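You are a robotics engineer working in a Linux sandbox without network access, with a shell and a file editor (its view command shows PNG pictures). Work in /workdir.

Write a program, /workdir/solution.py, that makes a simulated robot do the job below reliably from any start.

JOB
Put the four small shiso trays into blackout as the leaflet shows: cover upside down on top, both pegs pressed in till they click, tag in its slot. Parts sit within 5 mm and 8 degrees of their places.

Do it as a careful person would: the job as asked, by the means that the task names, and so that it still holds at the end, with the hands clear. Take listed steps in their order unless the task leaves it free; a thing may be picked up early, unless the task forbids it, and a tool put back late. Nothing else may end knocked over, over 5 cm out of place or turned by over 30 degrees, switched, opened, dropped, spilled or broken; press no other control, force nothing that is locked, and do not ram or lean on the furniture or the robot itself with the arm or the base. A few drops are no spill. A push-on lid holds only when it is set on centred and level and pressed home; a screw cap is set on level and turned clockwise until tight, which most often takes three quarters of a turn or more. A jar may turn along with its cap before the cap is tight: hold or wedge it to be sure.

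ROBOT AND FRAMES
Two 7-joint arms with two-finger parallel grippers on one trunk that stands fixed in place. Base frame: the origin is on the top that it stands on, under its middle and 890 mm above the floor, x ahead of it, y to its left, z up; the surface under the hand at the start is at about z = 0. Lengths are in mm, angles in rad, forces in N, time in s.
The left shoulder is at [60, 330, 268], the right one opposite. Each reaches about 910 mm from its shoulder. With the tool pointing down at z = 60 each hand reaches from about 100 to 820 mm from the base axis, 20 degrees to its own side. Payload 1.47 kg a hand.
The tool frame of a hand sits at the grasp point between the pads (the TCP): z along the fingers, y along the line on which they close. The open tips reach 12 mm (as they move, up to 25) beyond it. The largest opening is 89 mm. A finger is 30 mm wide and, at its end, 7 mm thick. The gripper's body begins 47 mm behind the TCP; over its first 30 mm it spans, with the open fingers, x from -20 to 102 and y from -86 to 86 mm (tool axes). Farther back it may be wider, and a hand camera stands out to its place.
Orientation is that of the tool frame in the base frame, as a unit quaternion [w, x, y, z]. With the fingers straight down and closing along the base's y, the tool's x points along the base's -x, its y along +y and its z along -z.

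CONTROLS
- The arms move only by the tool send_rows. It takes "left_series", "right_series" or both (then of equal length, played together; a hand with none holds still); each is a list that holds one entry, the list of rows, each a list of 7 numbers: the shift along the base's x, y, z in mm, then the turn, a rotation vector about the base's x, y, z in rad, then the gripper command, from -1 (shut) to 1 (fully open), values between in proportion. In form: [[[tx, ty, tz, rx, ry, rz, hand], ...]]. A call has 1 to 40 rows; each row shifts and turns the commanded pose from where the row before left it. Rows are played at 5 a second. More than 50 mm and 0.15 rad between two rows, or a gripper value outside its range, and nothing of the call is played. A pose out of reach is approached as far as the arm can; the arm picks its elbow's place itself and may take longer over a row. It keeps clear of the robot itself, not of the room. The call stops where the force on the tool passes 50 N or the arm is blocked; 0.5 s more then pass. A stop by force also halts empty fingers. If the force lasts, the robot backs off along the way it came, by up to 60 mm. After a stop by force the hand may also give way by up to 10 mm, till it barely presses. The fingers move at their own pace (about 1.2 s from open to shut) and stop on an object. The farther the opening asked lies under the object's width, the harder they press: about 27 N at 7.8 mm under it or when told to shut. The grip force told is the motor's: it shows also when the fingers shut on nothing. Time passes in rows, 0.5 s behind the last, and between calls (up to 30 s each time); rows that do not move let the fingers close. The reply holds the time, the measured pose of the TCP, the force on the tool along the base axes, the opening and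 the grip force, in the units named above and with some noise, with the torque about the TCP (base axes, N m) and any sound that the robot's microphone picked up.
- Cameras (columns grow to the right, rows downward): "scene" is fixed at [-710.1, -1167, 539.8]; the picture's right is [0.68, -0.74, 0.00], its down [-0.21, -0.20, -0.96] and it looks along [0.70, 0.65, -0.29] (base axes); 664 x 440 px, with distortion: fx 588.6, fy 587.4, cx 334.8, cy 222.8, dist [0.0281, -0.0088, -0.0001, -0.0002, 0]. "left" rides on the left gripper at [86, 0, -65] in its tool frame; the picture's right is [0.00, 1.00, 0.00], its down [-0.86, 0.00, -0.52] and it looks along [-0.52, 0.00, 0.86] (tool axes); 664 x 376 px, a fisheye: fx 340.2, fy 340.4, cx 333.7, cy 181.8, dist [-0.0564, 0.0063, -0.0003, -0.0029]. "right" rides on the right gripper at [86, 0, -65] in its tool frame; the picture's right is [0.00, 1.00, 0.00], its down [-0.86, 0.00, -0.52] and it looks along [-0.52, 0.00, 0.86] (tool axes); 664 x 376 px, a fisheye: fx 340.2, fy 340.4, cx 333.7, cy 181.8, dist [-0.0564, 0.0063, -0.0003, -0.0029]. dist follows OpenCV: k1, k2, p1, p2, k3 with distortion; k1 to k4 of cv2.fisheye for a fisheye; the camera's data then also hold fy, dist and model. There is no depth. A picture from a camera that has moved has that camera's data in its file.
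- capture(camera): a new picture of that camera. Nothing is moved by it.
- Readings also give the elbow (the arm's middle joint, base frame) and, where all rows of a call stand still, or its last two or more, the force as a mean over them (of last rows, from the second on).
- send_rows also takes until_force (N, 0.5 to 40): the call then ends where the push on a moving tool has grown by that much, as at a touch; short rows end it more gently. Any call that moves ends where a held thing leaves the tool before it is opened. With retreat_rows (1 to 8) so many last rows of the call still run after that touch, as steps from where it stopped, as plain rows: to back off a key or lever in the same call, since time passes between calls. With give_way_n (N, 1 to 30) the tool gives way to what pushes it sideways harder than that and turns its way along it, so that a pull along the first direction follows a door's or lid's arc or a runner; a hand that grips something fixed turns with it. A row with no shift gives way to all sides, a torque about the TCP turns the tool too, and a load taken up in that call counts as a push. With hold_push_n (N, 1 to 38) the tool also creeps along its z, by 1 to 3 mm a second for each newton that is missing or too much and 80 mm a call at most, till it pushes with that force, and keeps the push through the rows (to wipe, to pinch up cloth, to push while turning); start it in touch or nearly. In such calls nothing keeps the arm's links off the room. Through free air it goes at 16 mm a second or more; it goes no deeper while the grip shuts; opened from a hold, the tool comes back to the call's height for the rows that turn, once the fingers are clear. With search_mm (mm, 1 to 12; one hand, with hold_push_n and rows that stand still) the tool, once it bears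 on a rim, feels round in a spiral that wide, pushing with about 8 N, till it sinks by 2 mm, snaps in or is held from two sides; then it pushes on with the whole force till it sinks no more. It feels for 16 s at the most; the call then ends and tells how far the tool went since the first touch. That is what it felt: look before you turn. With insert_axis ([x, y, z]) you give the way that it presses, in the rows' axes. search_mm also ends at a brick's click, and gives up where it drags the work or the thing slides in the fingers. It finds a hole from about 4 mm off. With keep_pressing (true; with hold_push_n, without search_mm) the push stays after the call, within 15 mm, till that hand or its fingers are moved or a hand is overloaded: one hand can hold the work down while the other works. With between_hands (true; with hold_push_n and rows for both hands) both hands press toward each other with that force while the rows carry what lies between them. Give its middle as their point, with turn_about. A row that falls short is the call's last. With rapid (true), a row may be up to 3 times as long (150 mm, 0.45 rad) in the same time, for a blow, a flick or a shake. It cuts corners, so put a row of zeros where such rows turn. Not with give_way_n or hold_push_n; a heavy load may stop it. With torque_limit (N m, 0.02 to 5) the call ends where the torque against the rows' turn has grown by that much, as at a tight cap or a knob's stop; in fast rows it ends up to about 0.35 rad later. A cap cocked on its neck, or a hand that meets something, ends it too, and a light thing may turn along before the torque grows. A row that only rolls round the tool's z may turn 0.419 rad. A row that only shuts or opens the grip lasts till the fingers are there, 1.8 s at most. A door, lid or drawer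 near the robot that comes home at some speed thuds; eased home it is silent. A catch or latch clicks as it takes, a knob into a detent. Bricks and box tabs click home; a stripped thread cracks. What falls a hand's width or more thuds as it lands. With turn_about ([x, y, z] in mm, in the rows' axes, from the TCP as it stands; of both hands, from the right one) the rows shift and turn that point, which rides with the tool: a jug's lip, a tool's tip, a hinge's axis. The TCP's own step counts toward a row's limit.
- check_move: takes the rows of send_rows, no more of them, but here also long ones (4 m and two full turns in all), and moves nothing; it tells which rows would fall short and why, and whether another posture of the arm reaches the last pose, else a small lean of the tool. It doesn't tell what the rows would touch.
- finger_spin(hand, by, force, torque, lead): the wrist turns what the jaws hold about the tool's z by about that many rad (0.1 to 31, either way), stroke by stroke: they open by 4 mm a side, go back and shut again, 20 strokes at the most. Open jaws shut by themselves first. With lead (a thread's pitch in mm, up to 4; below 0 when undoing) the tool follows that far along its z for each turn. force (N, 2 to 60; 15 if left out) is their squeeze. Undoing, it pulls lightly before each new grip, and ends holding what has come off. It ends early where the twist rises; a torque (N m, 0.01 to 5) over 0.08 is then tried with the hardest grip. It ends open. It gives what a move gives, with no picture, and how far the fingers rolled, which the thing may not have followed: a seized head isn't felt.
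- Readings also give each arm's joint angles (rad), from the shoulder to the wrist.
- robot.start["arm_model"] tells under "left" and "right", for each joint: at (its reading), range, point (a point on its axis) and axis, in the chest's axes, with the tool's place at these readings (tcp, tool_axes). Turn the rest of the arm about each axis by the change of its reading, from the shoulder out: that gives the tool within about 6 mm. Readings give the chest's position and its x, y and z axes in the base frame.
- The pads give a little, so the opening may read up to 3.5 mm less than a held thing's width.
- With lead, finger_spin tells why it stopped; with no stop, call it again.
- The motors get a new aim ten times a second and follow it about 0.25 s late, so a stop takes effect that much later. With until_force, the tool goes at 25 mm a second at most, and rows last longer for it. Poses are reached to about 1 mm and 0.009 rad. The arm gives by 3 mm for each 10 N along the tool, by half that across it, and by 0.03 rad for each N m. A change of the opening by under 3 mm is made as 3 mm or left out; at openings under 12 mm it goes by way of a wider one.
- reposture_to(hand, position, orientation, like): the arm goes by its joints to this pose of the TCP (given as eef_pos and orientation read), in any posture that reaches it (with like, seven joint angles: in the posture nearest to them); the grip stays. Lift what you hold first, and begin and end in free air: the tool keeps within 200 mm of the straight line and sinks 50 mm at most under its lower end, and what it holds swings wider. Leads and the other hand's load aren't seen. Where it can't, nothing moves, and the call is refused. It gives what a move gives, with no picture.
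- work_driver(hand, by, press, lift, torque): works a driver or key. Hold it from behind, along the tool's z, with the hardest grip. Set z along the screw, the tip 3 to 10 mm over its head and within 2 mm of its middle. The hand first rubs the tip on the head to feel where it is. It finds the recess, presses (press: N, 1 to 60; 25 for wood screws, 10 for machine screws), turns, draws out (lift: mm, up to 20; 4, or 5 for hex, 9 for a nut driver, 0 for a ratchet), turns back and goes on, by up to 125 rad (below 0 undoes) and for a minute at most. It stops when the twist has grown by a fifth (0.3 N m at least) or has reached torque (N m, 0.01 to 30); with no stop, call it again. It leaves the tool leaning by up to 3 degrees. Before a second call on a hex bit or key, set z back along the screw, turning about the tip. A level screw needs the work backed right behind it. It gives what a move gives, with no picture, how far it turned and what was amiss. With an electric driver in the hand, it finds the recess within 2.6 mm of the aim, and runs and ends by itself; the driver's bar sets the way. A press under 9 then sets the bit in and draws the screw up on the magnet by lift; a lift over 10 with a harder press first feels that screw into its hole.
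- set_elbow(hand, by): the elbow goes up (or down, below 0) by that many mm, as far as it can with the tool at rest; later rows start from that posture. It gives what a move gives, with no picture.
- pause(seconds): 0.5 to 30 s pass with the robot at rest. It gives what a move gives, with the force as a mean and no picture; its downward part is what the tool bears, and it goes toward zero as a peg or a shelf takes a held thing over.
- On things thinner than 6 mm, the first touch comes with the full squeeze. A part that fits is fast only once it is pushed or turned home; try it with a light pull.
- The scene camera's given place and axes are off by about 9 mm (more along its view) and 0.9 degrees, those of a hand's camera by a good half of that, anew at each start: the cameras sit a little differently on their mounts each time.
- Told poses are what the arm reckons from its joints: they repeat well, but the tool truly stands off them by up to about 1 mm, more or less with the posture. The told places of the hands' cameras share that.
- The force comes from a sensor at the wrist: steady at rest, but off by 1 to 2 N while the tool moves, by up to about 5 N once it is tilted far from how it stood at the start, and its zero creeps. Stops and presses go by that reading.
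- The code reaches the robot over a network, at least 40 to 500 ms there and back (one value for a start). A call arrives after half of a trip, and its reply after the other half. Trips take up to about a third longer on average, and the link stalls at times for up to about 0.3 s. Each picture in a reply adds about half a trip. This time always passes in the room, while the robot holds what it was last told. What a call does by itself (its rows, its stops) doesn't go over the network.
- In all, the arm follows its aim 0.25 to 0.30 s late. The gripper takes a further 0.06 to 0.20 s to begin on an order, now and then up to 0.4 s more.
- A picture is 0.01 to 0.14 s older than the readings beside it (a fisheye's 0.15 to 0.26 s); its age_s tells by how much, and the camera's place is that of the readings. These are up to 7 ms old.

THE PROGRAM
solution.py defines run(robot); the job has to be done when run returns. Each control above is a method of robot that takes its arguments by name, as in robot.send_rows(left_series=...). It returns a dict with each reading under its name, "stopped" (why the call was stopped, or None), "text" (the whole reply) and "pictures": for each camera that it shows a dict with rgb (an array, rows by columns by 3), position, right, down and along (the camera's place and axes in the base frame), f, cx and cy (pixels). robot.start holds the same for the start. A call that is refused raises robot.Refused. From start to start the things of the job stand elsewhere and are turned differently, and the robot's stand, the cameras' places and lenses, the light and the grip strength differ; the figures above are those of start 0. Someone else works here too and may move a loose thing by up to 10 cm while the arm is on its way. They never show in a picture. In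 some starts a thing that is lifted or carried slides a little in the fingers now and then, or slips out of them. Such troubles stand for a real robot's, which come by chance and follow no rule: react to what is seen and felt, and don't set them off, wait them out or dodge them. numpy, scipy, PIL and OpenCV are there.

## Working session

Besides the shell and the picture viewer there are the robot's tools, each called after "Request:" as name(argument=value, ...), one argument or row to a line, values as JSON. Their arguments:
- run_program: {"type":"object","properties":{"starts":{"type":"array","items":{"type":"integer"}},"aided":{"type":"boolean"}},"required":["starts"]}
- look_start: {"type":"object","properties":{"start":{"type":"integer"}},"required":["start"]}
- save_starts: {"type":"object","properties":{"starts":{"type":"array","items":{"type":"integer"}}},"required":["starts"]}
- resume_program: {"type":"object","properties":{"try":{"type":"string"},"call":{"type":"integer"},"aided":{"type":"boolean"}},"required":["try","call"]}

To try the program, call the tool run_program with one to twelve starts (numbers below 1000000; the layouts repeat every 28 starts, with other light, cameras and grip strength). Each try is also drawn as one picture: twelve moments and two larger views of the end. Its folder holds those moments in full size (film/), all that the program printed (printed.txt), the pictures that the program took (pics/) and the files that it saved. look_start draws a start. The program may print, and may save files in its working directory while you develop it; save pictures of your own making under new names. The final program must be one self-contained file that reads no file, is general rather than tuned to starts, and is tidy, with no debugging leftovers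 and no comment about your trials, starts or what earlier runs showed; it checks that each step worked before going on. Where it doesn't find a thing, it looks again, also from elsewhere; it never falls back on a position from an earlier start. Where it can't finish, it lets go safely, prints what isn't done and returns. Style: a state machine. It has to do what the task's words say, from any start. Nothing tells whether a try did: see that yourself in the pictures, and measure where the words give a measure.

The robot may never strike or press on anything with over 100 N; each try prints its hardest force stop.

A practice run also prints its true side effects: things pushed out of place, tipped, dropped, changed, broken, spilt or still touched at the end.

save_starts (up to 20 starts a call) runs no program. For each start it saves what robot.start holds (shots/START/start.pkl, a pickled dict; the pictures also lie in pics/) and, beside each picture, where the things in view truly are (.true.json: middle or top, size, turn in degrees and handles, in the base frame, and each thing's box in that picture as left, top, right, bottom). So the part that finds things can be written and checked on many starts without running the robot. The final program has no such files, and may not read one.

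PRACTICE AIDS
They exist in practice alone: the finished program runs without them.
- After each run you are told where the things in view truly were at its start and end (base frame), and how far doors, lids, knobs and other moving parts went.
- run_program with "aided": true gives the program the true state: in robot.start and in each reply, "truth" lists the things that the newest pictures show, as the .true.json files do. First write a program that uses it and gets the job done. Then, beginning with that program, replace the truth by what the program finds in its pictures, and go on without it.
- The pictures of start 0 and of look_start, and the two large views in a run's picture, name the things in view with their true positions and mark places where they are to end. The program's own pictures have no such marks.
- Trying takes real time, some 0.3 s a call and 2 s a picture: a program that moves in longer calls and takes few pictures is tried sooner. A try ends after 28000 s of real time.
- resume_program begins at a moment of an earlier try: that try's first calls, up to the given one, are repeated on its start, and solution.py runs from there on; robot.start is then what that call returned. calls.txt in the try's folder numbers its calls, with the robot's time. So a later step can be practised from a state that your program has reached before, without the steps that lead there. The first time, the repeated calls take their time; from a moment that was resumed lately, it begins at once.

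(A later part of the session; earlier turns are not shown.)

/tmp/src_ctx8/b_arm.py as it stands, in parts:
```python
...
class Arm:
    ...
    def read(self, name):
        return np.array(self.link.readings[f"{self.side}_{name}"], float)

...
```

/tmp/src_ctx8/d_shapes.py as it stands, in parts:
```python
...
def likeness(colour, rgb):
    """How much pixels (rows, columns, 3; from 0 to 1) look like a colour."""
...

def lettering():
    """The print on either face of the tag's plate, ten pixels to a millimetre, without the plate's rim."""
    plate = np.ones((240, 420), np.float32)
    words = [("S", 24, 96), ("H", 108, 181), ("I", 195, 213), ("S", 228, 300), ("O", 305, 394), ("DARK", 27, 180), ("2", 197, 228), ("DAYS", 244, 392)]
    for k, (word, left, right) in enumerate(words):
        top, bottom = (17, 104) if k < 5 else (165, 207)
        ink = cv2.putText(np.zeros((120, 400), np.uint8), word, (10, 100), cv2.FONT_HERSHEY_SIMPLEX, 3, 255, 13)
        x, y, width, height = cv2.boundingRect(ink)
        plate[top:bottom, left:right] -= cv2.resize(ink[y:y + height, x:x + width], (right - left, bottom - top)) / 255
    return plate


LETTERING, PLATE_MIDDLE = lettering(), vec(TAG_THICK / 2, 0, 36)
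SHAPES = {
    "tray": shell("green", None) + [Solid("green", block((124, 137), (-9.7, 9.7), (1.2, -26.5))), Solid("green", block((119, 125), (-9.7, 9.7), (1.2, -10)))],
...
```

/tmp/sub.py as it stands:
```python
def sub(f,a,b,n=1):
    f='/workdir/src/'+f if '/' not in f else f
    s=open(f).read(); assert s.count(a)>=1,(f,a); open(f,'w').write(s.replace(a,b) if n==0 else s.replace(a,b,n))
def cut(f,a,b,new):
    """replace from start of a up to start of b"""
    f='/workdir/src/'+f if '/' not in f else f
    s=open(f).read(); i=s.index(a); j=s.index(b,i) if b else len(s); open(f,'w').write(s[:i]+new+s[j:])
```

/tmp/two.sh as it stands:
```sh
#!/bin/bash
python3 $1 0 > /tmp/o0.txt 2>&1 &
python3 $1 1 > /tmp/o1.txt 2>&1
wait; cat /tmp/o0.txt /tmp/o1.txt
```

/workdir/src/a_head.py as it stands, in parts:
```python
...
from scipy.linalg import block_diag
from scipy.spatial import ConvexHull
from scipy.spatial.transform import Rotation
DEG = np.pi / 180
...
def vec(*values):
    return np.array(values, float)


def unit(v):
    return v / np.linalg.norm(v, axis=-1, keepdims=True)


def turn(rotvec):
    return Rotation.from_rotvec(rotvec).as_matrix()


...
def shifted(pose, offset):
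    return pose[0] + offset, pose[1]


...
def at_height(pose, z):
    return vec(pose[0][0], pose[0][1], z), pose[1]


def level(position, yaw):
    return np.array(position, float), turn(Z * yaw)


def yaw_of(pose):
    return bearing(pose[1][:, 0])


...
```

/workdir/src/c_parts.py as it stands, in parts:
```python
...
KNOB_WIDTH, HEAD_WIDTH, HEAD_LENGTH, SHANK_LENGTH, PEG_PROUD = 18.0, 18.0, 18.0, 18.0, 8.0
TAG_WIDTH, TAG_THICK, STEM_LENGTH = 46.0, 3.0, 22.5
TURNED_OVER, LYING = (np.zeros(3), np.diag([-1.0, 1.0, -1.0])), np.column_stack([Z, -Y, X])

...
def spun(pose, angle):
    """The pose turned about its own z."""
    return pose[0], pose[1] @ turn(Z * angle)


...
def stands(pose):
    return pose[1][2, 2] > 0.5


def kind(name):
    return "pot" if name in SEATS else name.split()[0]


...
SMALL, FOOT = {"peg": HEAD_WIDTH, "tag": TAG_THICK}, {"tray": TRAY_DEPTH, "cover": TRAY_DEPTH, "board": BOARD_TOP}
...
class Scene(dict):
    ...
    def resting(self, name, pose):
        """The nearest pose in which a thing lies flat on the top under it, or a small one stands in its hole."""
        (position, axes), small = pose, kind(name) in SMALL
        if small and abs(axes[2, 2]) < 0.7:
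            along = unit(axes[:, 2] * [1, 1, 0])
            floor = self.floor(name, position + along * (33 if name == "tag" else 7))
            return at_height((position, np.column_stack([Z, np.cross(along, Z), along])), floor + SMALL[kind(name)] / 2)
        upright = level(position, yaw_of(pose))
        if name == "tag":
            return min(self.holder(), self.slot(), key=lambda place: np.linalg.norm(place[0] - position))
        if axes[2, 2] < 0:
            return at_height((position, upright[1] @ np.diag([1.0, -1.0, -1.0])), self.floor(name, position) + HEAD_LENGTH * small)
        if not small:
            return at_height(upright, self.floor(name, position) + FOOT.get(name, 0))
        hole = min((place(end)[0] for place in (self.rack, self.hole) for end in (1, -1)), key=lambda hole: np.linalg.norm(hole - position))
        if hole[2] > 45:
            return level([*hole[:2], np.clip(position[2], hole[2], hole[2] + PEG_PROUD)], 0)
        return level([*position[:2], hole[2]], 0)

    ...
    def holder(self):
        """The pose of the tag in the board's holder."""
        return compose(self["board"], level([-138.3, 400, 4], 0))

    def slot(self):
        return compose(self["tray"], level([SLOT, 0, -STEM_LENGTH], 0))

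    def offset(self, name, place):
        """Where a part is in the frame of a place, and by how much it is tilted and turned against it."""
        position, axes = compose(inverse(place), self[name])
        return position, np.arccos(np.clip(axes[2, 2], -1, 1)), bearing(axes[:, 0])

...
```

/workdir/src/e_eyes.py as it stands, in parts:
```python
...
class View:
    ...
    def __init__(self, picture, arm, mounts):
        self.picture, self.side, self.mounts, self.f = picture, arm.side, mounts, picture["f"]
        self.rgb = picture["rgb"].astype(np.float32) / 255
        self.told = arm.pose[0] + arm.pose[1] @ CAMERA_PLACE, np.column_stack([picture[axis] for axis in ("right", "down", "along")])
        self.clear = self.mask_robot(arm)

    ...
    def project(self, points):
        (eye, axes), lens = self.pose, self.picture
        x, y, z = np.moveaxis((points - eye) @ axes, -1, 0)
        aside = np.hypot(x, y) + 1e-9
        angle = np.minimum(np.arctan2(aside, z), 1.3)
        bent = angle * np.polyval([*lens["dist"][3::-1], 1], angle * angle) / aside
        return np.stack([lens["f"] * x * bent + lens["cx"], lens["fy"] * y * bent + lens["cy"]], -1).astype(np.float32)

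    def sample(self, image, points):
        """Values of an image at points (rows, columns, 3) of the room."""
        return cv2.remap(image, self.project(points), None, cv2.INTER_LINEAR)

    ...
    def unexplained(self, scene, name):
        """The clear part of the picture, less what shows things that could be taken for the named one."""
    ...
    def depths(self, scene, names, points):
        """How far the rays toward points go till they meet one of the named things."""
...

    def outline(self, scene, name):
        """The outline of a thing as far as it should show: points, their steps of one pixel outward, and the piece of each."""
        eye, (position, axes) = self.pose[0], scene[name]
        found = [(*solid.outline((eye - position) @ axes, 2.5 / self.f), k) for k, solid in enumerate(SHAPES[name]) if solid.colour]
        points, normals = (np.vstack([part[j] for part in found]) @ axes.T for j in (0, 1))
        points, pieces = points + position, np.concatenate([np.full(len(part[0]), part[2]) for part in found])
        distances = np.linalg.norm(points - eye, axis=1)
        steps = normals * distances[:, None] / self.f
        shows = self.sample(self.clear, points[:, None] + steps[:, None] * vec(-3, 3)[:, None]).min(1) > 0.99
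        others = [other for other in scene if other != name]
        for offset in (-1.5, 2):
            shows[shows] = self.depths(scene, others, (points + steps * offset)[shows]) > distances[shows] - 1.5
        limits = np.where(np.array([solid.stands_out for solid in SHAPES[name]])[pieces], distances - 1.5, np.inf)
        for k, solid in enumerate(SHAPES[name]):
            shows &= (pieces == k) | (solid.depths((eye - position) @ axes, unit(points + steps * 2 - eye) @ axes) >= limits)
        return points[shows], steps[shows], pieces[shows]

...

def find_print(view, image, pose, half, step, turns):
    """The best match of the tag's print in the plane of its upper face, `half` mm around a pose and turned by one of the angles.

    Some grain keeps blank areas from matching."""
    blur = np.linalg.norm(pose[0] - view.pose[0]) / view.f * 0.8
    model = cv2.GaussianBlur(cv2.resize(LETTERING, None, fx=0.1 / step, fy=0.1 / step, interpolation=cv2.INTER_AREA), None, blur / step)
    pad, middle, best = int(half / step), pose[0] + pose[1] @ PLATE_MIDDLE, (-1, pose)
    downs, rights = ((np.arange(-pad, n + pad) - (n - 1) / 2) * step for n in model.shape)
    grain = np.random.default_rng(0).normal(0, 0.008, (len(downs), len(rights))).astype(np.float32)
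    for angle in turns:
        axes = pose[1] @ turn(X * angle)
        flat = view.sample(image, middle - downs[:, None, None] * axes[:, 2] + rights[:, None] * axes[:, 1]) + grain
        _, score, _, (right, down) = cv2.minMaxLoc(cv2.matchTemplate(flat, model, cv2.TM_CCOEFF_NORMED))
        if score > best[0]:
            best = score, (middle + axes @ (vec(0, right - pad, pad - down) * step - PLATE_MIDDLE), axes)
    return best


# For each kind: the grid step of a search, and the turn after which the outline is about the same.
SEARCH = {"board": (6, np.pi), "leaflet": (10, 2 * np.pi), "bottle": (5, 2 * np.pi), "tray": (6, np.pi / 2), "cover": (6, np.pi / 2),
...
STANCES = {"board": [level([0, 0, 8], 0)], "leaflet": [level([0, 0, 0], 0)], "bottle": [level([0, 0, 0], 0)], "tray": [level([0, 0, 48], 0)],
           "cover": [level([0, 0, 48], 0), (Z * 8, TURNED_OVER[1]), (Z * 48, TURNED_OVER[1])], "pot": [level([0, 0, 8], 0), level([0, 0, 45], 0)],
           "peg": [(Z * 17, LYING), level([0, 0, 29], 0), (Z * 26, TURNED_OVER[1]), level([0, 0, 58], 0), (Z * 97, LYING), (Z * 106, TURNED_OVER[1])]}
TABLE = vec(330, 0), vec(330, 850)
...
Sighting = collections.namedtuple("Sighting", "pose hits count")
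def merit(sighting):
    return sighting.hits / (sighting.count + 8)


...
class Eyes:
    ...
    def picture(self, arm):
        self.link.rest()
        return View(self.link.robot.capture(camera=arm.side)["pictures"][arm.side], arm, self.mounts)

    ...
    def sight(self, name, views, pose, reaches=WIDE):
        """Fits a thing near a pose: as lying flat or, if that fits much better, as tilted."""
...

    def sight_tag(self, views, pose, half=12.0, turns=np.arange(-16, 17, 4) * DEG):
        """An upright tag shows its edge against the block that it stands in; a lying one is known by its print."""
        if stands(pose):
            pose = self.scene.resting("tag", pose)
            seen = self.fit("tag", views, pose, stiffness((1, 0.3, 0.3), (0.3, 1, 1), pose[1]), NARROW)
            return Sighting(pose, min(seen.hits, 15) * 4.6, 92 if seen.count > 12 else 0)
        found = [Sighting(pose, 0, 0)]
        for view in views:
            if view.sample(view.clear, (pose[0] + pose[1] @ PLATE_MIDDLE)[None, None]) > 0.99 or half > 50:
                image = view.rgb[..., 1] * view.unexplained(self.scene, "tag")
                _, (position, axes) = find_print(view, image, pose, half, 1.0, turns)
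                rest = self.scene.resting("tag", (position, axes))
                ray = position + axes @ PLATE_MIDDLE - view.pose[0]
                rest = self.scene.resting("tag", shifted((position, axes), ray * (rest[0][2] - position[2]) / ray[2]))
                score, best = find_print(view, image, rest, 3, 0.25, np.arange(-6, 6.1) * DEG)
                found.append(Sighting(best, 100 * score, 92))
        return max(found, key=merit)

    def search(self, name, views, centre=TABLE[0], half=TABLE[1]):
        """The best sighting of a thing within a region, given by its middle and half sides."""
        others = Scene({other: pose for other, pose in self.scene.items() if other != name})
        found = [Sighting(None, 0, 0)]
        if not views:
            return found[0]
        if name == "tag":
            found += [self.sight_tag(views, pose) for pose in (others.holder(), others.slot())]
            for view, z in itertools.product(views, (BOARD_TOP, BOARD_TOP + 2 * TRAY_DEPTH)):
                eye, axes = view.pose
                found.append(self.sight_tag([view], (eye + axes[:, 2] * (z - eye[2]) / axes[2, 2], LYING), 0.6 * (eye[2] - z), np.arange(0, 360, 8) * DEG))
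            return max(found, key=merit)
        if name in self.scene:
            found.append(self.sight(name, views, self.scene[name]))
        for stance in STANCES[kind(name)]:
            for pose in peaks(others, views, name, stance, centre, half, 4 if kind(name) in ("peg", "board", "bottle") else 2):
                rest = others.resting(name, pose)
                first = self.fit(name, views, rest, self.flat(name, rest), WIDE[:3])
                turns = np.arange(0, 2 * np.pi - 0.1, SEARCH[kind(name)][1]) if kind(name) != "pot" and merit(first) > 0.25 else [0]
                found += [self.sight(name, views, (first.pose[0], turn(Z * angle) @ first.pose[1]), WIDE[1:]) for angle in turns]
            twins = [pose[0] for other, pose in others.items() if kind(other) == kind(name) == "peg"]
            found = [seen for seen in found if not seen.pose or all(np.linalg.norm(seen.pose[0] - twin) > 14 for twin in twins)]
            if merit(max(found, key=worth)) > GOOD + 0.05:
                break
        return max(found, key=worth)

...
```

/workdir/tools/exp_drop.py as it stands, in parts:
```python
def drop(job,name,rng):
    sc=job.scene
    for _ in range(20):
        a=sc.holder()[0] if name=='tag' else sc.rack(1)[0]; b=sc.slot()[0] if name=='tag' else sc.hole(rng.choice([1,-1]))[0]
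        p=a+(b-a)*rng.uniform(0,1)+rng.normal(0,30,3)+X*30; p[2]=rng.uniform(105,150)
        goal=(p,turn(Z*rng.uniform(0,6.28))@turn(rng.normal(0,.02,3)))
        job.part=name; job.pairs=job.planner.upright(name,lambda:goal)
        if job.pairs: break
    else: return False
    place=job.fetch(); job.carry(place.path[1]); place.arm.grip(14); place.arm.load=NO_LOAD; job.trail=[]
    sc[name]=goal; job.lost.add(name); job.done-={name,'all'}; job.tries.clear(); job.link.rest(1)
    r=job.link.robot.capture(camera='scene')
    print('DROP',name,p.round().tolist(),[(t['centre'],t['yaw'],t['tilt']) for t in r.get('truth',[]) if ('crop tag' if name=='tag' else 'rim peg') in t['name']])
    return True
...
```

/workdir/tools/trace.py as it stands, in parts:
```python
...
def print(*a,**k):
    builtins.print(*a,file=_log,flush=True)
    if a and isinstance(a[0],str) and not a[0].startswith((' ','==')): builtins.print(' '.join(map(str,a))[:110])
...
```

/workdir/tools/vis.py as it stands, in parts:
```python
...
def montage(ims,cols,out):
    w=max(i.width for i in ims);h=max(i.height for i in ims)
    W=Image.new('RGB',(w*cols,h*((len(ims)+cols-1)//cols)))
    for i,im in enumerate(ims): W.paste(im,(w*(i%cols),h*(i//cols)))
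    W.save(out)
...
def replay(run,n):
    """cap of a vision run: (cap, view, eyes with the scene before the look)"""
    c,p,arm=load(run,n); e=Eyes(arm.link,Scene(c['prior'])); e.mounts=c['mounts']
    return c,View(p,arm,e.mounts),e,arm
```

```bash
cd /workdir
cat > /tmp/e1.py <<'E'
exec(open('/tmp/sub.py').read())
cut('e_eyes.py','def find_print(','# For each kind: the grid step','''def find_print(view, pose, half, step):
    """Seeks the tag's print `half` mm around a pose, in the plane of the face that is turned to the camera.

    Gives how well it matches, over how many pixels, and the pose. Some grain keeps blank areas from matching."""
    position, axes = pose if (view.pose[0] - pose[0]) @ pose[1][:, 0] > 0 else spun(pose, np.pi)
    middle, pad = position + axes @ PLATE_MIDDLE, int(half / step)
    strides = view.project(middle + axes.T[1:]) - view.project(middle)
    blur = np.clip(0.7 / np.linalg.norm(strides, axis=1), 0.55, 4) / step
    model = cv2.GaussianBlur(lettering(step), None, blur[0], sigmaY=blur[1])
    downs, rights = ((np.arange(-pad, n + pad) - (n - 1) / 2) * step for n in model.shape)
    flat = view.sample(view.paleness, middle - downs[:, None, None] * axes[:, 2] + rights[:, None] * axes[:, 1])
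    _, score, _, (right, down) = cv2.minMaxLoc(cv2.matchTemplate(flat + GRAIN[:len(downs), :len(rights)], model, cv2.TM_CCOEFF_NORMED))
    area = abs(np.linalg.det(strides)) * model.size * step ** 2
    return score * area / (area + 40), area, (position + axes @ vec(0, right - pad, pad - down) * step, axes)


def ink_spots(view, mask, centre, half, count):
    """Points a little over the top behind which a view shows fine dark marks on white."""
    paper = cv2.morphologyEx(view.rgb, cv2.MORPH_CLOSE, np.ones((7, 7)))
    ink = np.minimum(1 - view.rgb[..., 1] / (paper[..., 1] + 0.01), 0.3) * likeness("white", paper) * cv2.erode(mask, None, iterations=4)
    grid = np.stack(np.meshgrid(*(np.arange(c - h, c + h, 4) for c, h in zip(centre, half)), [40.0], indexing="ij"), -1)[:, :, 0]
    density, found = view.sample(cv2.GaussianBlur(ink, None, 6), grid), []
    while len(found) < count and density.max() > 0.02:
        found.append(grid[np.unravel_index(density.argmax(), density.shape)])
        density[np.linalg.norm(grid - found[-1], axis=2) < 30] = 0
    return found


''')
sub('e_eyes.py','''        self.rgb = picture["rgb"].astype(np.float32) / 255
''','''        self.rgb = picture["rgb"].astype(np.float32) / 255
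        self.paleness = self.rgb.mean(2)
''')
cut('e_eyes.py','    def sight_tag(','    def search(','''    def sight_tag(self, views, pose):
        """The tag is known by its print; in its holder or its slot, also by its edge against that."""
        views = [view for view in views if view.shows(self.scene, "tag", plate(pose)) and find_print(view, pose, 0, 1)[1] > 150]
        if not views:
            return Sighting(pose, 0, 0)
        view = max(views, key=lambda view: find_print(view, pose, 12, 1)[0])
        rest = self.on_ray(view, find_print(view, pose, 12, 1)[2])

        def moved(twist):
            axes = turn(twist[3:] / 25) @ rest[1]
            return plate(rest) + twist[:3] - axes @ PLATE_MIDDLE * [0, 0, 1] if False else plate(rest) + twist[:3] - axes[:, 2] * PLATE_MIDDLE[2], axes

        def cost(twist):
            fits = [find_print(view, moved(twist), 0, 0.5)[0] for view in views]
            return 0.01 * np.log1p(twist[2:5] @ twist[2:5]) - np.sum(np.maximum(fits, 0) ** 2)

        best = moved(minimize(cost, np.zeros(6), method="Nelder-Mead", options={"initial_simplex": np.eye(7, 6) * 1.5, "xatol": 0.1}).x)
        return Sighting(best, 100 * max(find_print(view, best, 0, 0.5)[0] for view in views), 92)

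    def on_ray(self, view, pose):
        """The resting pose in which the tag shows at the same place in a view."""
        for _ in range(2):
            rest, ray = self.scene.resting("tag", pose), plate(pose) - view.pose[0]
            pose = shifted(rest, plate(pose) + ray * (plate(rest) - plate(pose))[2] / ray[2] - plate(rest))
        return pose

    def search_tag(self, views, centre, half):
        found = []
        for view in views:
            eye = view.pose[0]
            for spot, z, stance in itertools.product(ink_spots(view, view.unexplained(self.scene, "tag"), centre, half, 4), (25, 110), STANCES["tag"]):
                for yaw in np.arange(0, 360, 12) * DEG:
                    axes = turn(Z * yaw) @ stance
                    if axes[:, 0] @ unit(eye - spot) > 0.2:
                        pose = self.on_ray(view, (eye + (spot - eye) * (z - eye[2]) / (spot - eye)[2] - axes[:, 2] * PLATE_MIDDLE[2], axes))
                        found.append(find_print(view, pose, 10, 1))
        found.sort(key=lambda match: -match[0])
        return [self.sight_tag(views, pose) for _, _, pose in found[:4]]

''')
sub('e_eyes.py','plate(rest) + twist[:3] - axes @ PLATE_MIDDLE * [0, 0, 1] if False else ','')
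sub('e_eyes.py','''    def outline(self, scene, name):
''','''    def shows(self, scene, name, point):
        """Whether a point of a thing is in view, hidden neither by the robot nor by other things."""
        depth = self.depths(scene, scene.keys() - {name}, point[None])[0]
        return self.sample(self.clear, point[None, None]).item() > 0.99 and depth > np.linalg.norm(point - self.pose[0]) - 3

    def outline(self, scene, name):
''')
cut('e_eyes.py','''            found += [self.sight_tag(views, pose) for pose in (others.holder()''','''        if name in self.scene:
            found.append(self.sight(''','''            return max(found + self.search_tag(views, centre, half), key=merit)
''')
sub('e_eyes.py','''(Z * 106, TURNED_OVER[1])]}''','''(Z * 106, TURNED_OVER[1])],
           "tag": [LYING, np.eye(3), turn(X * 90 * DEG), turn(X * -90 * DEG)]}''')
cut('d_shapes.py','def lettering():','SHAPES = {','''@functools.lru_cache
def lettering(step):
    """The print on either face of the tag's plate, without the plate's rim, in pixels of `step` mm."""
    face = np.ones((240, 420), np.float32)
    words = [("S", 24, 96), ("H", 108, 181), ("I", 195, 213), ("S", 228, 300), ("O", 305, 394), ("DARK", 27, 180), ("2", 197, 228), ("DAYS", 244, 392)]
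    for k, (word, left, right) in enumerate(words):
        top, bottom = (17, 104) if k < 5 else (165, 207)
        ink = cv2.putText(np.zeros((120, 400), np.uint8), word, (10, 100), cv2.FONT_HERSHEY_SIMPLEX, 3, 255, 13)
        x, y, width, height = cv2.boundingRect(ink)
        face[top:bottom, left:right] -= cv2.resize(ink[y:y + height, x:x + width], (right - left, bottom - top)) / 255
    return cv2.resize(face, None, fx=0.1 / step, fy=0.1 / step, interpolation=cv2.INTER_AREA)


GRAIN = np.random.default_rng(0).normal(0, 0.008, (128, 128)).astype(np.float32)
''')
sub('c_parts.py','''TAG_WIDTH, TAG_THICK, STEM_LENGTH = 46.0, 3.0, 22.5
''','''TAG_WIDTH, TAG_THICK, STEM_LENGTH, PLATE_MIDDLE = 46.0, 3.0, 22.5, vec(1.5, 0, 36)
''')
sub('c_parts.py','''def kind(name):''','''def lies(pose):
    """Whether a peg or the tag lies flat, which is with its x up."""
    return pose[1][2, 0] > 0.7


def plate(tag):
    return tag[0] + tag[1][:, 2] * PLATE_MIDDLE[2]


def kind(name):''')
sub('c_parts.py','''        (position, axes), small = pose, kind(name) in SMALL
        if small and abs(axes[2, 2]) < 0.7:
            along = unit(axes[:, 2] * [1, 1, 0])
            floor = self.floor(name, position + along * (33 if name == "tag" else 7))
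            return at_height((position, np.column_stack([Z, np.cross(along, Z), along])), floor + SMALL[kind(name)] / 2)
        upright = level(position, yaw_of(pose))
        if name == "tag":
            return min(self.holder(), self.slot(), key=lambda place: np.linalg.norm(place[0] - position))
''','''        (position, axes), small = pose, kind(name) in SMALL
        if small and abs(axes[2, 2]) < 0.7:
            along = unit(axes[:, 2] * [1, 1, 0])
            floor = self.floor(name, position + along * (33 if name == "tag" else 7))
            if name == "tag" and abs(axes[2, 1]) > 0.7:
                up = Z * np.sign(axes[2, 1])
                return at_height((position, np.column_stack([np.cross(up, along), up, along])), floor + TAG_WIDTH / 2)
            return at_height((position, np.column_stack([Z, np.cross(along, Z), along])), floor + SMALL[kind(name)] / 2)
        upright = level(position, yaw_of(pose))
        if name == "tag":
            return self.socket(pose) or at_height(upright, self.floor(name, position))
''')
sub('c_parts.py','''    def offset(self, name, place):''','''    def socket(self, tag):
        """The holder or the slot, if a tag with that pose stands in it."""
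        return next((place for place in (self.holder(), self.slot()) if stands(tag) and np.linalg.norm(place[0] - tag[0]) < 15), None)

    def offset(self, name, place):''')
sub('a_head.py','from scipy.spatial import ConvexHull','from scipy.optimize import minimize\nfrom scipy.spatial import ConvexHull')
E
cp -r src /tmp/src_ctx9; python3 /tmp/e1.py; cat tools/off.py; for r in 039_start35 040_start37 040_start38 040_start39; do echo $r; grep -E "DROP|find_again|found|Not done" runs/$r/log.txt | tail -n +12 | cut -c1-150 | awk '/DROP/{f=1} f' | head -8; ls runs/$r/cap_* | wc -l; done
```

```text
"""offline helpers: library + mock robot"""
import glob,pickle,json
src=''.join(open(f).read() for f in sorted(glob.glob('/workdir/src/[a-y]_*.py')))
exec(src+open('/workdir/tools/dev.py').read())
np.set_printoptions(suppress=True,precision=2,linewidth=200)
class Mock:
    class Refused(Exception): pass
    def __init__(s,k):
        s.start=pickle.load(open(f'/workdir/shots/{k}/start.pkl','rb'))
        T={}
        for f in glob.glob(f'/workdir/shots/{k}/pics/*.true.json'):
            j=json.load(open(f))
            for t in (j if isinstance(j,list) else j['things']): T[(t['name'],tuple(t['centre']))]=t
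        s.start['truth']=list(T.values())
039_start35
DROP tag [232.0, 242.0, 109.0] [([203.0, 265.0, 31.0], 67.0, 90)]
== find_again tag 686.0
   found 49 False 0.53 92 tag
   found 57 True 0.69 92 tag [184.3, 498.5, 11.8] yaw -1 tilt 0 ERR [-18.7, 233.5, 5.8] ttilt 90
== find_again tag 818.7
   found 61 True 0.69 92 tag [184.5, 498.2, 11.8] yaw -1 tilt 0 ERR [-18.5, 233.2, 5.8] ttilt 90
== find_again tag 852.2
   found 65 True 0.69 92 tag [184.4, 498.1, 11.8] yaw -1 tilt 0 ERR [-18.7, 233.1, 5.8] ttilt 90
90
040_start37
DROP tag [216.0, -22.0, 111.0] [([222.0, 11.0, 31.0], 156.0, 90)]
== find_again tag 711.0
   found 63 True 0.77 92 tag [561.3, 486.5, 1.5] yaw 0 tilt 90 ERR [314.3, 475.1, -29.5] ttilt 90
== find_again tag 846.4
   found 75 True 0.76 92 tag [547.9, 440.2, 1.5] yaw 0 tilt 90 ERR [300.9, 429.2, -29.5] ttilt 90
== find_again tag 981.0
   found 87 True 0.75 92 tag [548.6, 623.7, 1.5] yaw 0 tilt 90 ERR [301.6, 612.7, -29.5] ttilt 90
== find_again tag 1105.4
113
040_start38
DROP tag [211.0, 115.0, 116.0] [([212.0, 115.0, 33.0], 156.0, 2)]
== find_again tag 1027.9
   found 69 True 0.74 92 tag [549.0, 679.8, 1.5] yaw 0 tilt 90 ERR [312.0, 564.4, -31.5] ttilt 2
== find_again tag 1226.1
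   found 82 True 0.76 92 tag [561.4, 460.6, 1.5] yaw 0 tilt 90 ERR [324.4, 345.6, -31.5] ttilt 2
== find_again tag 1368.7
   found 94 True 0.77 92 tag [561.4, 454.5, 1.5] yaw 0 tilt 90 ERR [324.4, 339.1, -31.5] ttilt 2
== find_again tag 1529.0
119
040_start39
DROP tag [283.0, -87.0, 149.0] [([285.0, -85.0, 113.0], -136.0, 0)]
== find_again tag 607.1
   found 55 True 0.77 92 tag [559.4, 538.8, 1.5] yaw 0 tilt 90 ERR [249.4, 624.2, -111.5] ttilt 0
== find_again tag 739.4
   found 67 True 0.79 92 tag [548.0, 435.5, 1.5] yaw 0 tilt 90 ERR [238.0, 520.5, -111.5] ttilt 0
== find_again tag 865.5
   found 79 True 0.75 92 tag [546.8, 650.5, 1.5] yaw 0 tilt 90 ERR [236.8, 735.1, -111.5] ttilt 0
== find_again tag 982.8
104
```

```bash
cd /workdir && cat > /tmp/t1.py <<'E'
import sys; exec(open('/workdir/tools/vis.py').read())
part=int(sys.argv[1])
for run,a,b in [('039_start35',39,62),('040_start37',52,66),('040_start38',58,72),('040_start39',44,58)][part::2]:
    T=None
    for n in range(a,b):
        c,v,e,arm=replay(run,n)
        t=[t for t in c['truth'] or [] if 'crop tag' in t['name']]
        if t: T=t[0]
        if not t: continue
        t0=time.time(); s=e.search('tag',[v],np.array(T['centre'][:2])+20,(260,260))
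        d=np.linalg.norm(v.pose[0]-T['centre'])
        if s.pose:
            err=s.pose[0]+s.pose[1][:,2]*25-T['centre']
            print(run,n,'d',round(d),'merit %.2f'%merit(s),'err',err.round(1),'up',s.pose[1][2].round(2),'area',round(find_print(v,s.pose,0,1)[1]),'%.1fs'%(time.time()-t0),T['tilt'])
        else: print(run,n,'d',round(d),'none','%.1fs'%(time.time()-t0))
E
/tmp/two.sh /tmp/t1.py
```

```text
039_start35 39 d 480 merit 0.50 err [  -9.2 -211.   -27.3] up [ 0.99  0.12 -0.05] area 245 1.4s 0
039_start35 40 d 474 merit 0.50 err [  -8.8 -206.   -27.2] up [ 0.99  0.13 -0.05] area 245 1.2s 0
039_start35 41 d 571 merit 0.44 err [-193.9 -236.4  -12.3] up [ 0. -0.  1.] area 338 0.9s 0
039_start35 42 d 193 none 0.5s
039_start35 43 d 136 merit 0.48 err [ -66.3  320.1 -101.4] up [ 1.   -0.05 -0.  ] area 420 1.4s 1
039_start35 44 d 197 merit 0.49 err [-66.4 319.5 -41.5] up [ 1.   -0.04  0.  ] area 420 1.7s 0
039_start35 45 d 319 merit 0.52 err [ 75.5  55.6 -41.5] up [ 1.    0.02 -0.  ] area 383 1.2s 0
039_start35 46 d 193 none 0.7s
039_start35 47 d 323 none 0.5s
039_start35 48 d 338 merit 0.47 err [-19.9  53.9 -21.5] up [1.   0.02 0.  ] area 678 1.0s 90
039_start35 49 d 341 merit 0.66 err [ -6.9 123.   28.2] up [ 0.57  0.62 -0.53] area 166 1.6s 90
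039_start35 50 d 546 merit 0.53 err [  6.  150.  -21.5] up [ 1.   -0.   -0.01] area 425 0.9s 90
039_start35 51 d 480 merit 0.74 err [-0. -1. -0.] up [-0. -1.  0.] area 226 1.1s 90
039_start35 52 d 453 merit 0.61 err [ 2.6  9.2 -0.3] up [0.05 1.   0.06] area 207 1.1s 90
039_start35 53 d 525 merit 0.47 err [-20.4 -66.9 -21.5] up [1. 0. 0.] area 383 1.0s 90
039_start35 54 d 958 none 0.0s
039_start35 55 d 880 none 0.6s
039_start35 56 d 637 merit 0.48 err [ 207.7 -194.4  -21.5] up [ 1.  0. -0.] area 365 1.1s 90
039_start35 57 d 540 none 0.4s
039_start35 58 d 263 none 0.4s
039_start35 59 d 386 merit 0.41 err [-19.6 182.5 -21.5] up [ 1.  0. -0.] area 1034 0.9s 90
039_start35 60 d 451 merit 0.73 err [-0.1 -0.6  0.1] up [ 0. -1. -0.] area 392 1.3s 90
039_start35 61 d 334 merit 0.79 err [ 0.  -0.4 -0. ] up [ 0. -1.  0.] area 576 1.3s 90
040_start38 58 d 196 merit 0.37 err [ 31.9 -67.4  39.1] up [1. 0. 0.] area 6001 0.9s 0
040_start38 59 d 324 merit 0.60 err [-14.8  72.1  -3.1] up [0.1  0.99 0.08] area 191 1.5s 2
040_start38 60 d 326 merit 0.68 err [-44.2 -52.4   8.7] up [-0.38  0.92  0.11] area 187 1.7s 2
040_start38 61 d 327 merit 0.52 err [-51.6 -60.3 -23.5] up [1. 0. 0.] area 954 1.0s 2
040_start38 62 d 654 merit 0.47 err [  4.7 277.9 -31.5] up [ 1.   -0.01 -0.  ] area 372 0.9s 2
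040_start38 63 d 556 merit 0.66 err [-0.   0.9  0.2] up [-0.08 -0.01  1.  ] area 208 1.3s 2
040_start38 64 d 466 merit 0.52 err [  5.9 286.8 -31.6] up [1.   0.   0.01] area 347 1.0s 2
040_start38 65 d 479 merit 0.53 err [ -3.  -21.2  -0.1] up [-0.01  0.04  1.  ] area 164 1.0s 2
040_start38 66 d 834 none 0.0s
040_start38 67 d 761 merit 0.56 err [ -26.8 -160.9  -23.5] up [ 1. -0.  0.] area 180 0.8s 2
040_start38 68 d 548 merit 0.66 err [ 217.1 -274.8   57.3] up [ 1.  0. -0.] area 686 0.9s 2
040_start38 69 d 481 merit 0.54 err [ -2.9 -63.7  -0. ] up [-0.    0.04  1.  ] area 167 0.9s 2
040_start38 70 d 615 none 0.0s
040_start38 71 d 724 none 0.0s
040_start37 52 d 200 merit 0.38 err [ 32.2 -71.1  38.5] up [ 1. -0.  0.] area 5650 1.2s 0
040_start37 53 d 330 merit 0.59 err [-18.6  47.1  20.7] up [-0.03  1.   -0.01] area 238 0.9s 90
040_start37 54 d 323 merit 0.66 err [-1.8  0.2  0. ] up [ 0.01  1.   -0.  ] area 487 1.2s 90
040_start37 55 d 331 merit 0.65 err [-1.9  0.2  0. ] up [ 0.01  1.   -0.  ] area 456 1.2s 90
040_start37 56 d 733 none 0.0s
040_start37 57 d 624 merit 0.51 err [ -9.6  48.7 -21.4] up [ 1.   -0.01 -0.  ] area 234 0.9s 90
040_start37 58 d 493 merit 0.52 err [ -9.5  39.1 -21.6] up [ 1.    0.   -0.01] area 422 1.5s 90
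040_start37 59 d 468 merit 0.54 err [ -9.8  41.4 -21.5] up [ 1.    0.   -0.01] area 448 1.0s 90
040_start37 60 d 749 none 0.3s
040_start37 61 d 632 merit 0.48 err [248.7  45.4 -21.5] up [ 1. -0.  0.] area 171 0.8s 90
040_start37 62 d 499 merit 0.67 err [ 206.7 -176.2   58.5] up [ 1. -0.  0.] area 700 0.7s 90
040_start37 63 d 463 none 0.6s
040_start37 64 d 630 none 0.8s
040_start37 65 d 668 none 0.7s
040_start39 44 d 192 merit 0.45 err [194.2  78.7  38.2] up [ 1.   -0.04 -0.01] area 658 0.8s 0
040_start39 45 d 238 merit 0.48 err [-67.6 203.6 -82.4] up [-0.    1.    0.04] area 365 1.2s 0
040_start39 46 d 253 merit 0.91 err [ 0.1  0.3 -0. ] up [-0. -0.  1.] area 1104 1.1s 0
040_start39 47 d 254 merit 0.85 err [-0.2  0.2  0.1] up [-0.  0.  1.] area 787 1.1s 0
040_start39 48 d 760 none 0.0s
040_start39 49 d 623 merit 0.53 err [ -71.8  138.8 -103.5] up [ 1.   -0.01 -0.  ] area 237 0.7s 0
040_start39 50 d 452 merit 0.55 err [ -71.4  202.7 -103.5] up [ 1.    0.   -0.01] area 468 0.9s 0
040_start39 51 d 377 merit 0.53 err [ -72.   138.1 -103.5] up [ 1. -0. -0.] area 461 0.9s 0
040_start39 52 d 613 merit 0.46 err [  70.7 -227.4 -103.5] up [1. 0. 0.] area 341 1.1s 0
040_start39 53 d 494 merit 0.68 err [-34.  -54.2 -29.4] up [ 0.9  -0.44 -0.06] area 208 1.0s 0
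040_start39 54 d 372 merit 0.67 err [143.5 -83.  -23.4] up [ 1.   -0.   -0.01] area 715 0.7s 0
040_start39 55 d 372 merit 0.54 err [ -71.6  137.4 -103.5] up [ 1.   -0.   -0.01] area 464 1.0s 0
040_start39 56 d 704 merit 0.51 err [-53.4 270.9 -79.7] up [0.   0.01 1.  ] area 198 1.1s 0
040_start39 57 d 723 merit 0.49 err [-48.8 193.4 -80. ] up [-0.   -0.01  1.  ] area 153 0.8s 0
```

```bash
cd /workdir && cat > /tmp/t2.py <<'E'
import sys; exec(open('/workdir/tools/vis.py').read())
ims=[]
for run,n in [('039_start35',49),('039_start35',51),('039_start35',61),('040_start38',59),('040_start38',60),('040_start38',61),('040_start38',68),('040_start37',53),('040_start37',54),('040_start37',62),('040_start39',47),('040_start39',54)]:
    c,v,e,arm=replay(run,n); T=[t for t in c['truth'] if 'crop tag' in t['name']][0]
    s=e.search('tag',[v],np.array(T['centre'][:2])+20,(260,260))
    row=[]
    for p in (plate(s.pose),np.array(T['centre'],float)):
        x,y=v.project(p); im=Image.fromarray((v.rgb*255).astype(np.uint8)).crop((int(x)-40,int(y)-40,int(x)+40,int(y)+40)).resize((200,200),Image.BICUBIC)
        ImageDraw.Draw(im).text((2,2),f'{run[-2:]} {n} {merit(s):.2f}',fill=(255,0,0)); ims.append(im)
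montage(ims,6,'view/m.png')
E
python3 /tmp/t2.py
```

```text
(no output)
```

View /workdir/view/m.png

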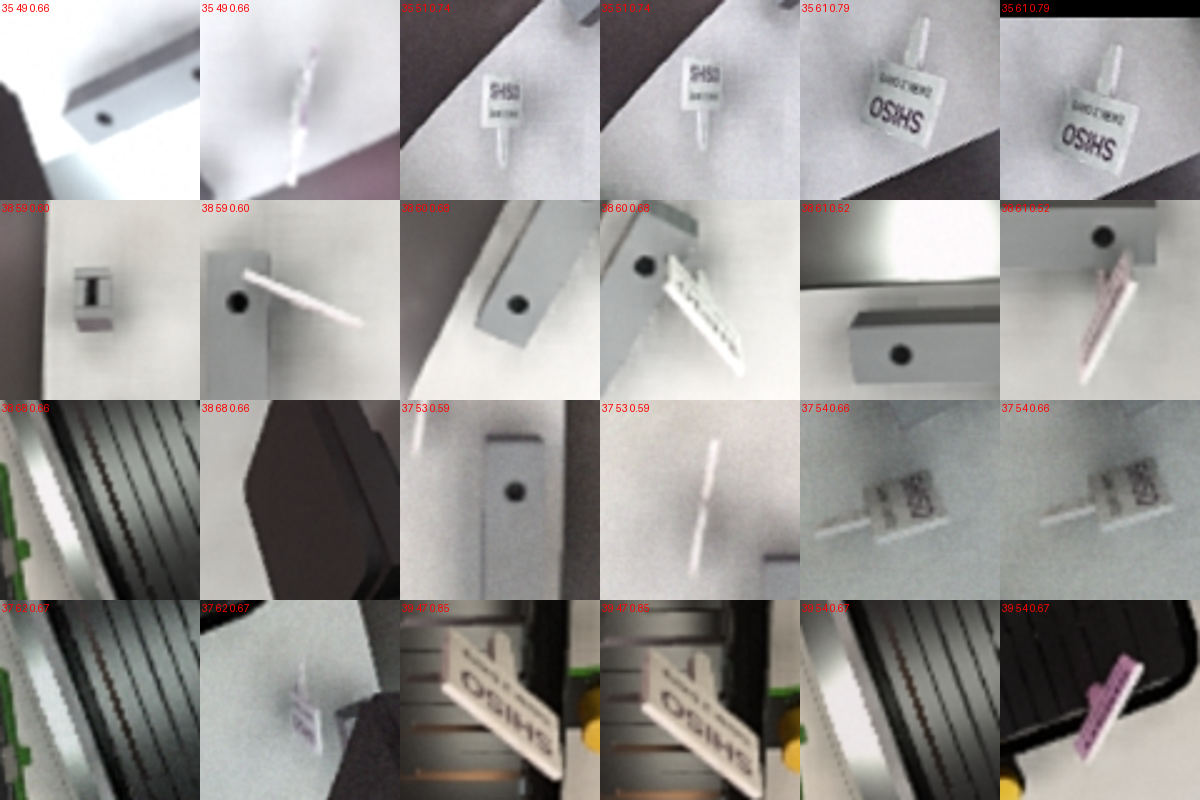

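```bash
cd /workdir && cat > /tmp/e2.py <<'E'
exec(open('/tmp/sub.py').read())
cut('e_eyes.py','def find_print(','def ink_spots','''def find_print(view, pose, half, step):
    """Seeks the tag's print `half` mm around a pose, in the plane of the face that is turned to the camera.

    Gives how well the lines and their letters match, over how many pixels, and the pose. Some grain keeps blank areas from matching."""
    position, axes = pose if (view.pose[0] - pose[0]) @ pose[1][:, 0] > 0 else spun(pose, np.pi)
    middle, pad = position + axes @ PLATE_MIDDLE, int(half / step)
    strides = view.project(middle + axes.T[1:]) - view.project(middle)
    blur = np.clip(0.7 / np.linalg.norm(strides, axis=1), 0.55, 4) / step
    model = cv2.GaussianBlur(lettering(step), None, blur[0], sigmaY=blur[1])
    downs, rights = ((np.arange(-pad, n + pad) - (n - 1) / 2) * step for n in model.shape)
    flat = view.sample(view.paleness, middle - downs[:, None, None] * axes[:, 2] + rights[:, None] * axes[:, 1]) + GRAIN[:len(downs), :len(rights)]
    letters = [image - cv2.blur(image, (int(9 / step), 1)) for image in (flat, model)]
    scores = (cv2.matchTemplate(flat, model, cv2.TM_CCOEFF_NORMED) + cv2.matchTemplate(*letters, cv2.TM_CCOEFF_NORMED)) / 2
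    _, score, _, (right, down) = cv2.minMaxLoc(scores)
    area = abs(np.linalg.det(strides)) * model.size * step ** 2
    return score * area / (area + 40), area, (position + axes @ vec(0, right - pad, pad - down) * step, axes)


''')
E
python3 /tmp/e2.py; sed -i 's/for n in range(a,b):/for n in range(a+6,b):/' /tmp/t1.py; /tmp/two.sh /tmp/t1.py | grep -v none | cut -c1-110
```

```text
039_start35 45 d 319 merit 0.38 err [ 75.3  55.6 -41.6] up [ 1.    0.04 -0.01] area 374 2.1s 0
039_start35 46 d 193 merit 0.23 err [  51.9 -118.7   38.7] up [ 1. -0.  0.] area 1844 1.1s 0
039_start35 47 d 323 merit 0.36 err [-18.1  52.5 -21.5] up [ 1. -0. -0.] area 878 1.4s 90
039_start35 49 d 341 merit 0.35 err [  5.2 149.1 -21.5] up [1. 0. 0.] area 470 1.8s 90
039_start35 50 d 546 merit 0.45 err [  6.4 148.9 -21.4] up [ 1.   -0.   -0.01] area 425 1.5s 90
039_start35 51 d 480 merit 0.69 err [-0.2 -1.3  0.4] up [ 0. -1.  0.] area 228 2.1s 90
039_start35 52 d 453 merit 0.39 err [-15.7  53.8 -21.6] up [ 1. -0.  0.] area 434 1.7s 90
039_start35 53 d 525 merit 0.45 err [  4.1  83.7 -21.5] up [ 1.    0.02 -0.01] area 252 1.5s 90
039_start35 56 d 637 merit 0.31 err [  85.2 -137.4   58.3] up [1.   0.01 0.01] area 388 1.8s 90
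039_start35 58 d 263 merit 0.40 err [ -0.2 239.1  -0.4] up [-0.04  1.    0.02] area 698 1.3s 90
039_start35 59 d 386 merit 0.41 err [-18.5 144.7  22.2] up [-0.08 -0.05  1.  ] area 209 1.4s 90
039_start35 60 d 451 merit 0.67 err [-0.3 -0.8  0.2] up [ 0.01 -1.   -0.  ] area 390 2.2s 90
039_start35 61 d 334 merit 0.82 err [ 0.1 -0.3  0.1] up [ 0.01 -1.   -0.  ] area 579 2.0s 90
040_start38 64 d 466 merit 0.38 err [ 24.8 284.4  -8. ] up [ 0.   -0.02  1.  ] area 192 1.6s 2
040_start38 65 d 479 merit 0.42 err [ -2.7 -23.1  -0.1] up [-0.01  0.02  1.  ] area 172 1.6s 2
040_start38 67 d 761 merit 0.39 err [ -27.2 -164.8  -23.3] up [ 1.   -0.01 -0.  ] area 185 1.3s 2
040_start38 68 d 548 merit 0.41 err [ 249.8 -151.   -23.6] up [1. 0. 0.] area 427 1.2s 2
040_start38 69 d 481 merit 0.48 err [ -3.1 -63.7  -0.1] up [-0.    0.03  1.  ] area 168 1.3s 2
040_start37 58 d 493 merit 0.38 err [-14.9 182.  -21.5] up [ 1. -0. -0.] area 468 1.7s 90
040_start37 59 d 468 merit 0.45 err [ -9.2 105.4 -21.4] up [ 1. -0.  0.] area 420 1.9s 90
040_start37 60 d 749 merit 0.31 err [ -38.3 -222.5  -22. ] up [ 1.    0.08 -0.01] area 214 0.9s 90
040_start37 61 d 632 merit 0.38 err [270.7  16.6 -29.5] up [ 1.   -0.   -0.01] area 175 1.6s 90
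040_start37 62 d 499 merit 0.41 err [ 206.7 -175.8   58.5] up [ 1. -0. -0.] area 699 1.6s 90
040_start37 63 d 463 merit 0.51 err [-1.3  0.4 -0. ] up [-0.01 -1.   -0.01] area 143 1.7s 90
040_start39 50 d 452 merit 0.41 err [ -71.1  202.  -103.4] up [ 1.  0. -0.] area 469 1.4s 0
040_start39 51 d 377 merit 0.42 err [ -72.   138.1 -103.4] up [ 1.   -0.01 -0.  ] area 461 1.7s 0
040_start39 52 d 613 merit 0.36 err [  74.2 -224.4 -103.5] up [ 1.   -0.01  0.  ] area 337 1.8s 0
040_start39 53 d 494 merit 0.44 err [-32.2 -39.5 -23.5] up [1.   0.01 0.  ] area 364 1.2s 0
040_start39 54 d 372 merit 0.35 err [143.7 -79.1 -23.5] up [ 1. -0. -0.] area 715 1.2s 0
040_start39 55 d 372 merit 0.43 err [-75.5 135.1 -80.1] up [0. 0. 1.] area 179 1.6s 0
040_start39 56 d 704 merit 0.32 err [ 16.9 313.1 -80.2] up [-0.  0.  1.] area 493 1.8s 0
```

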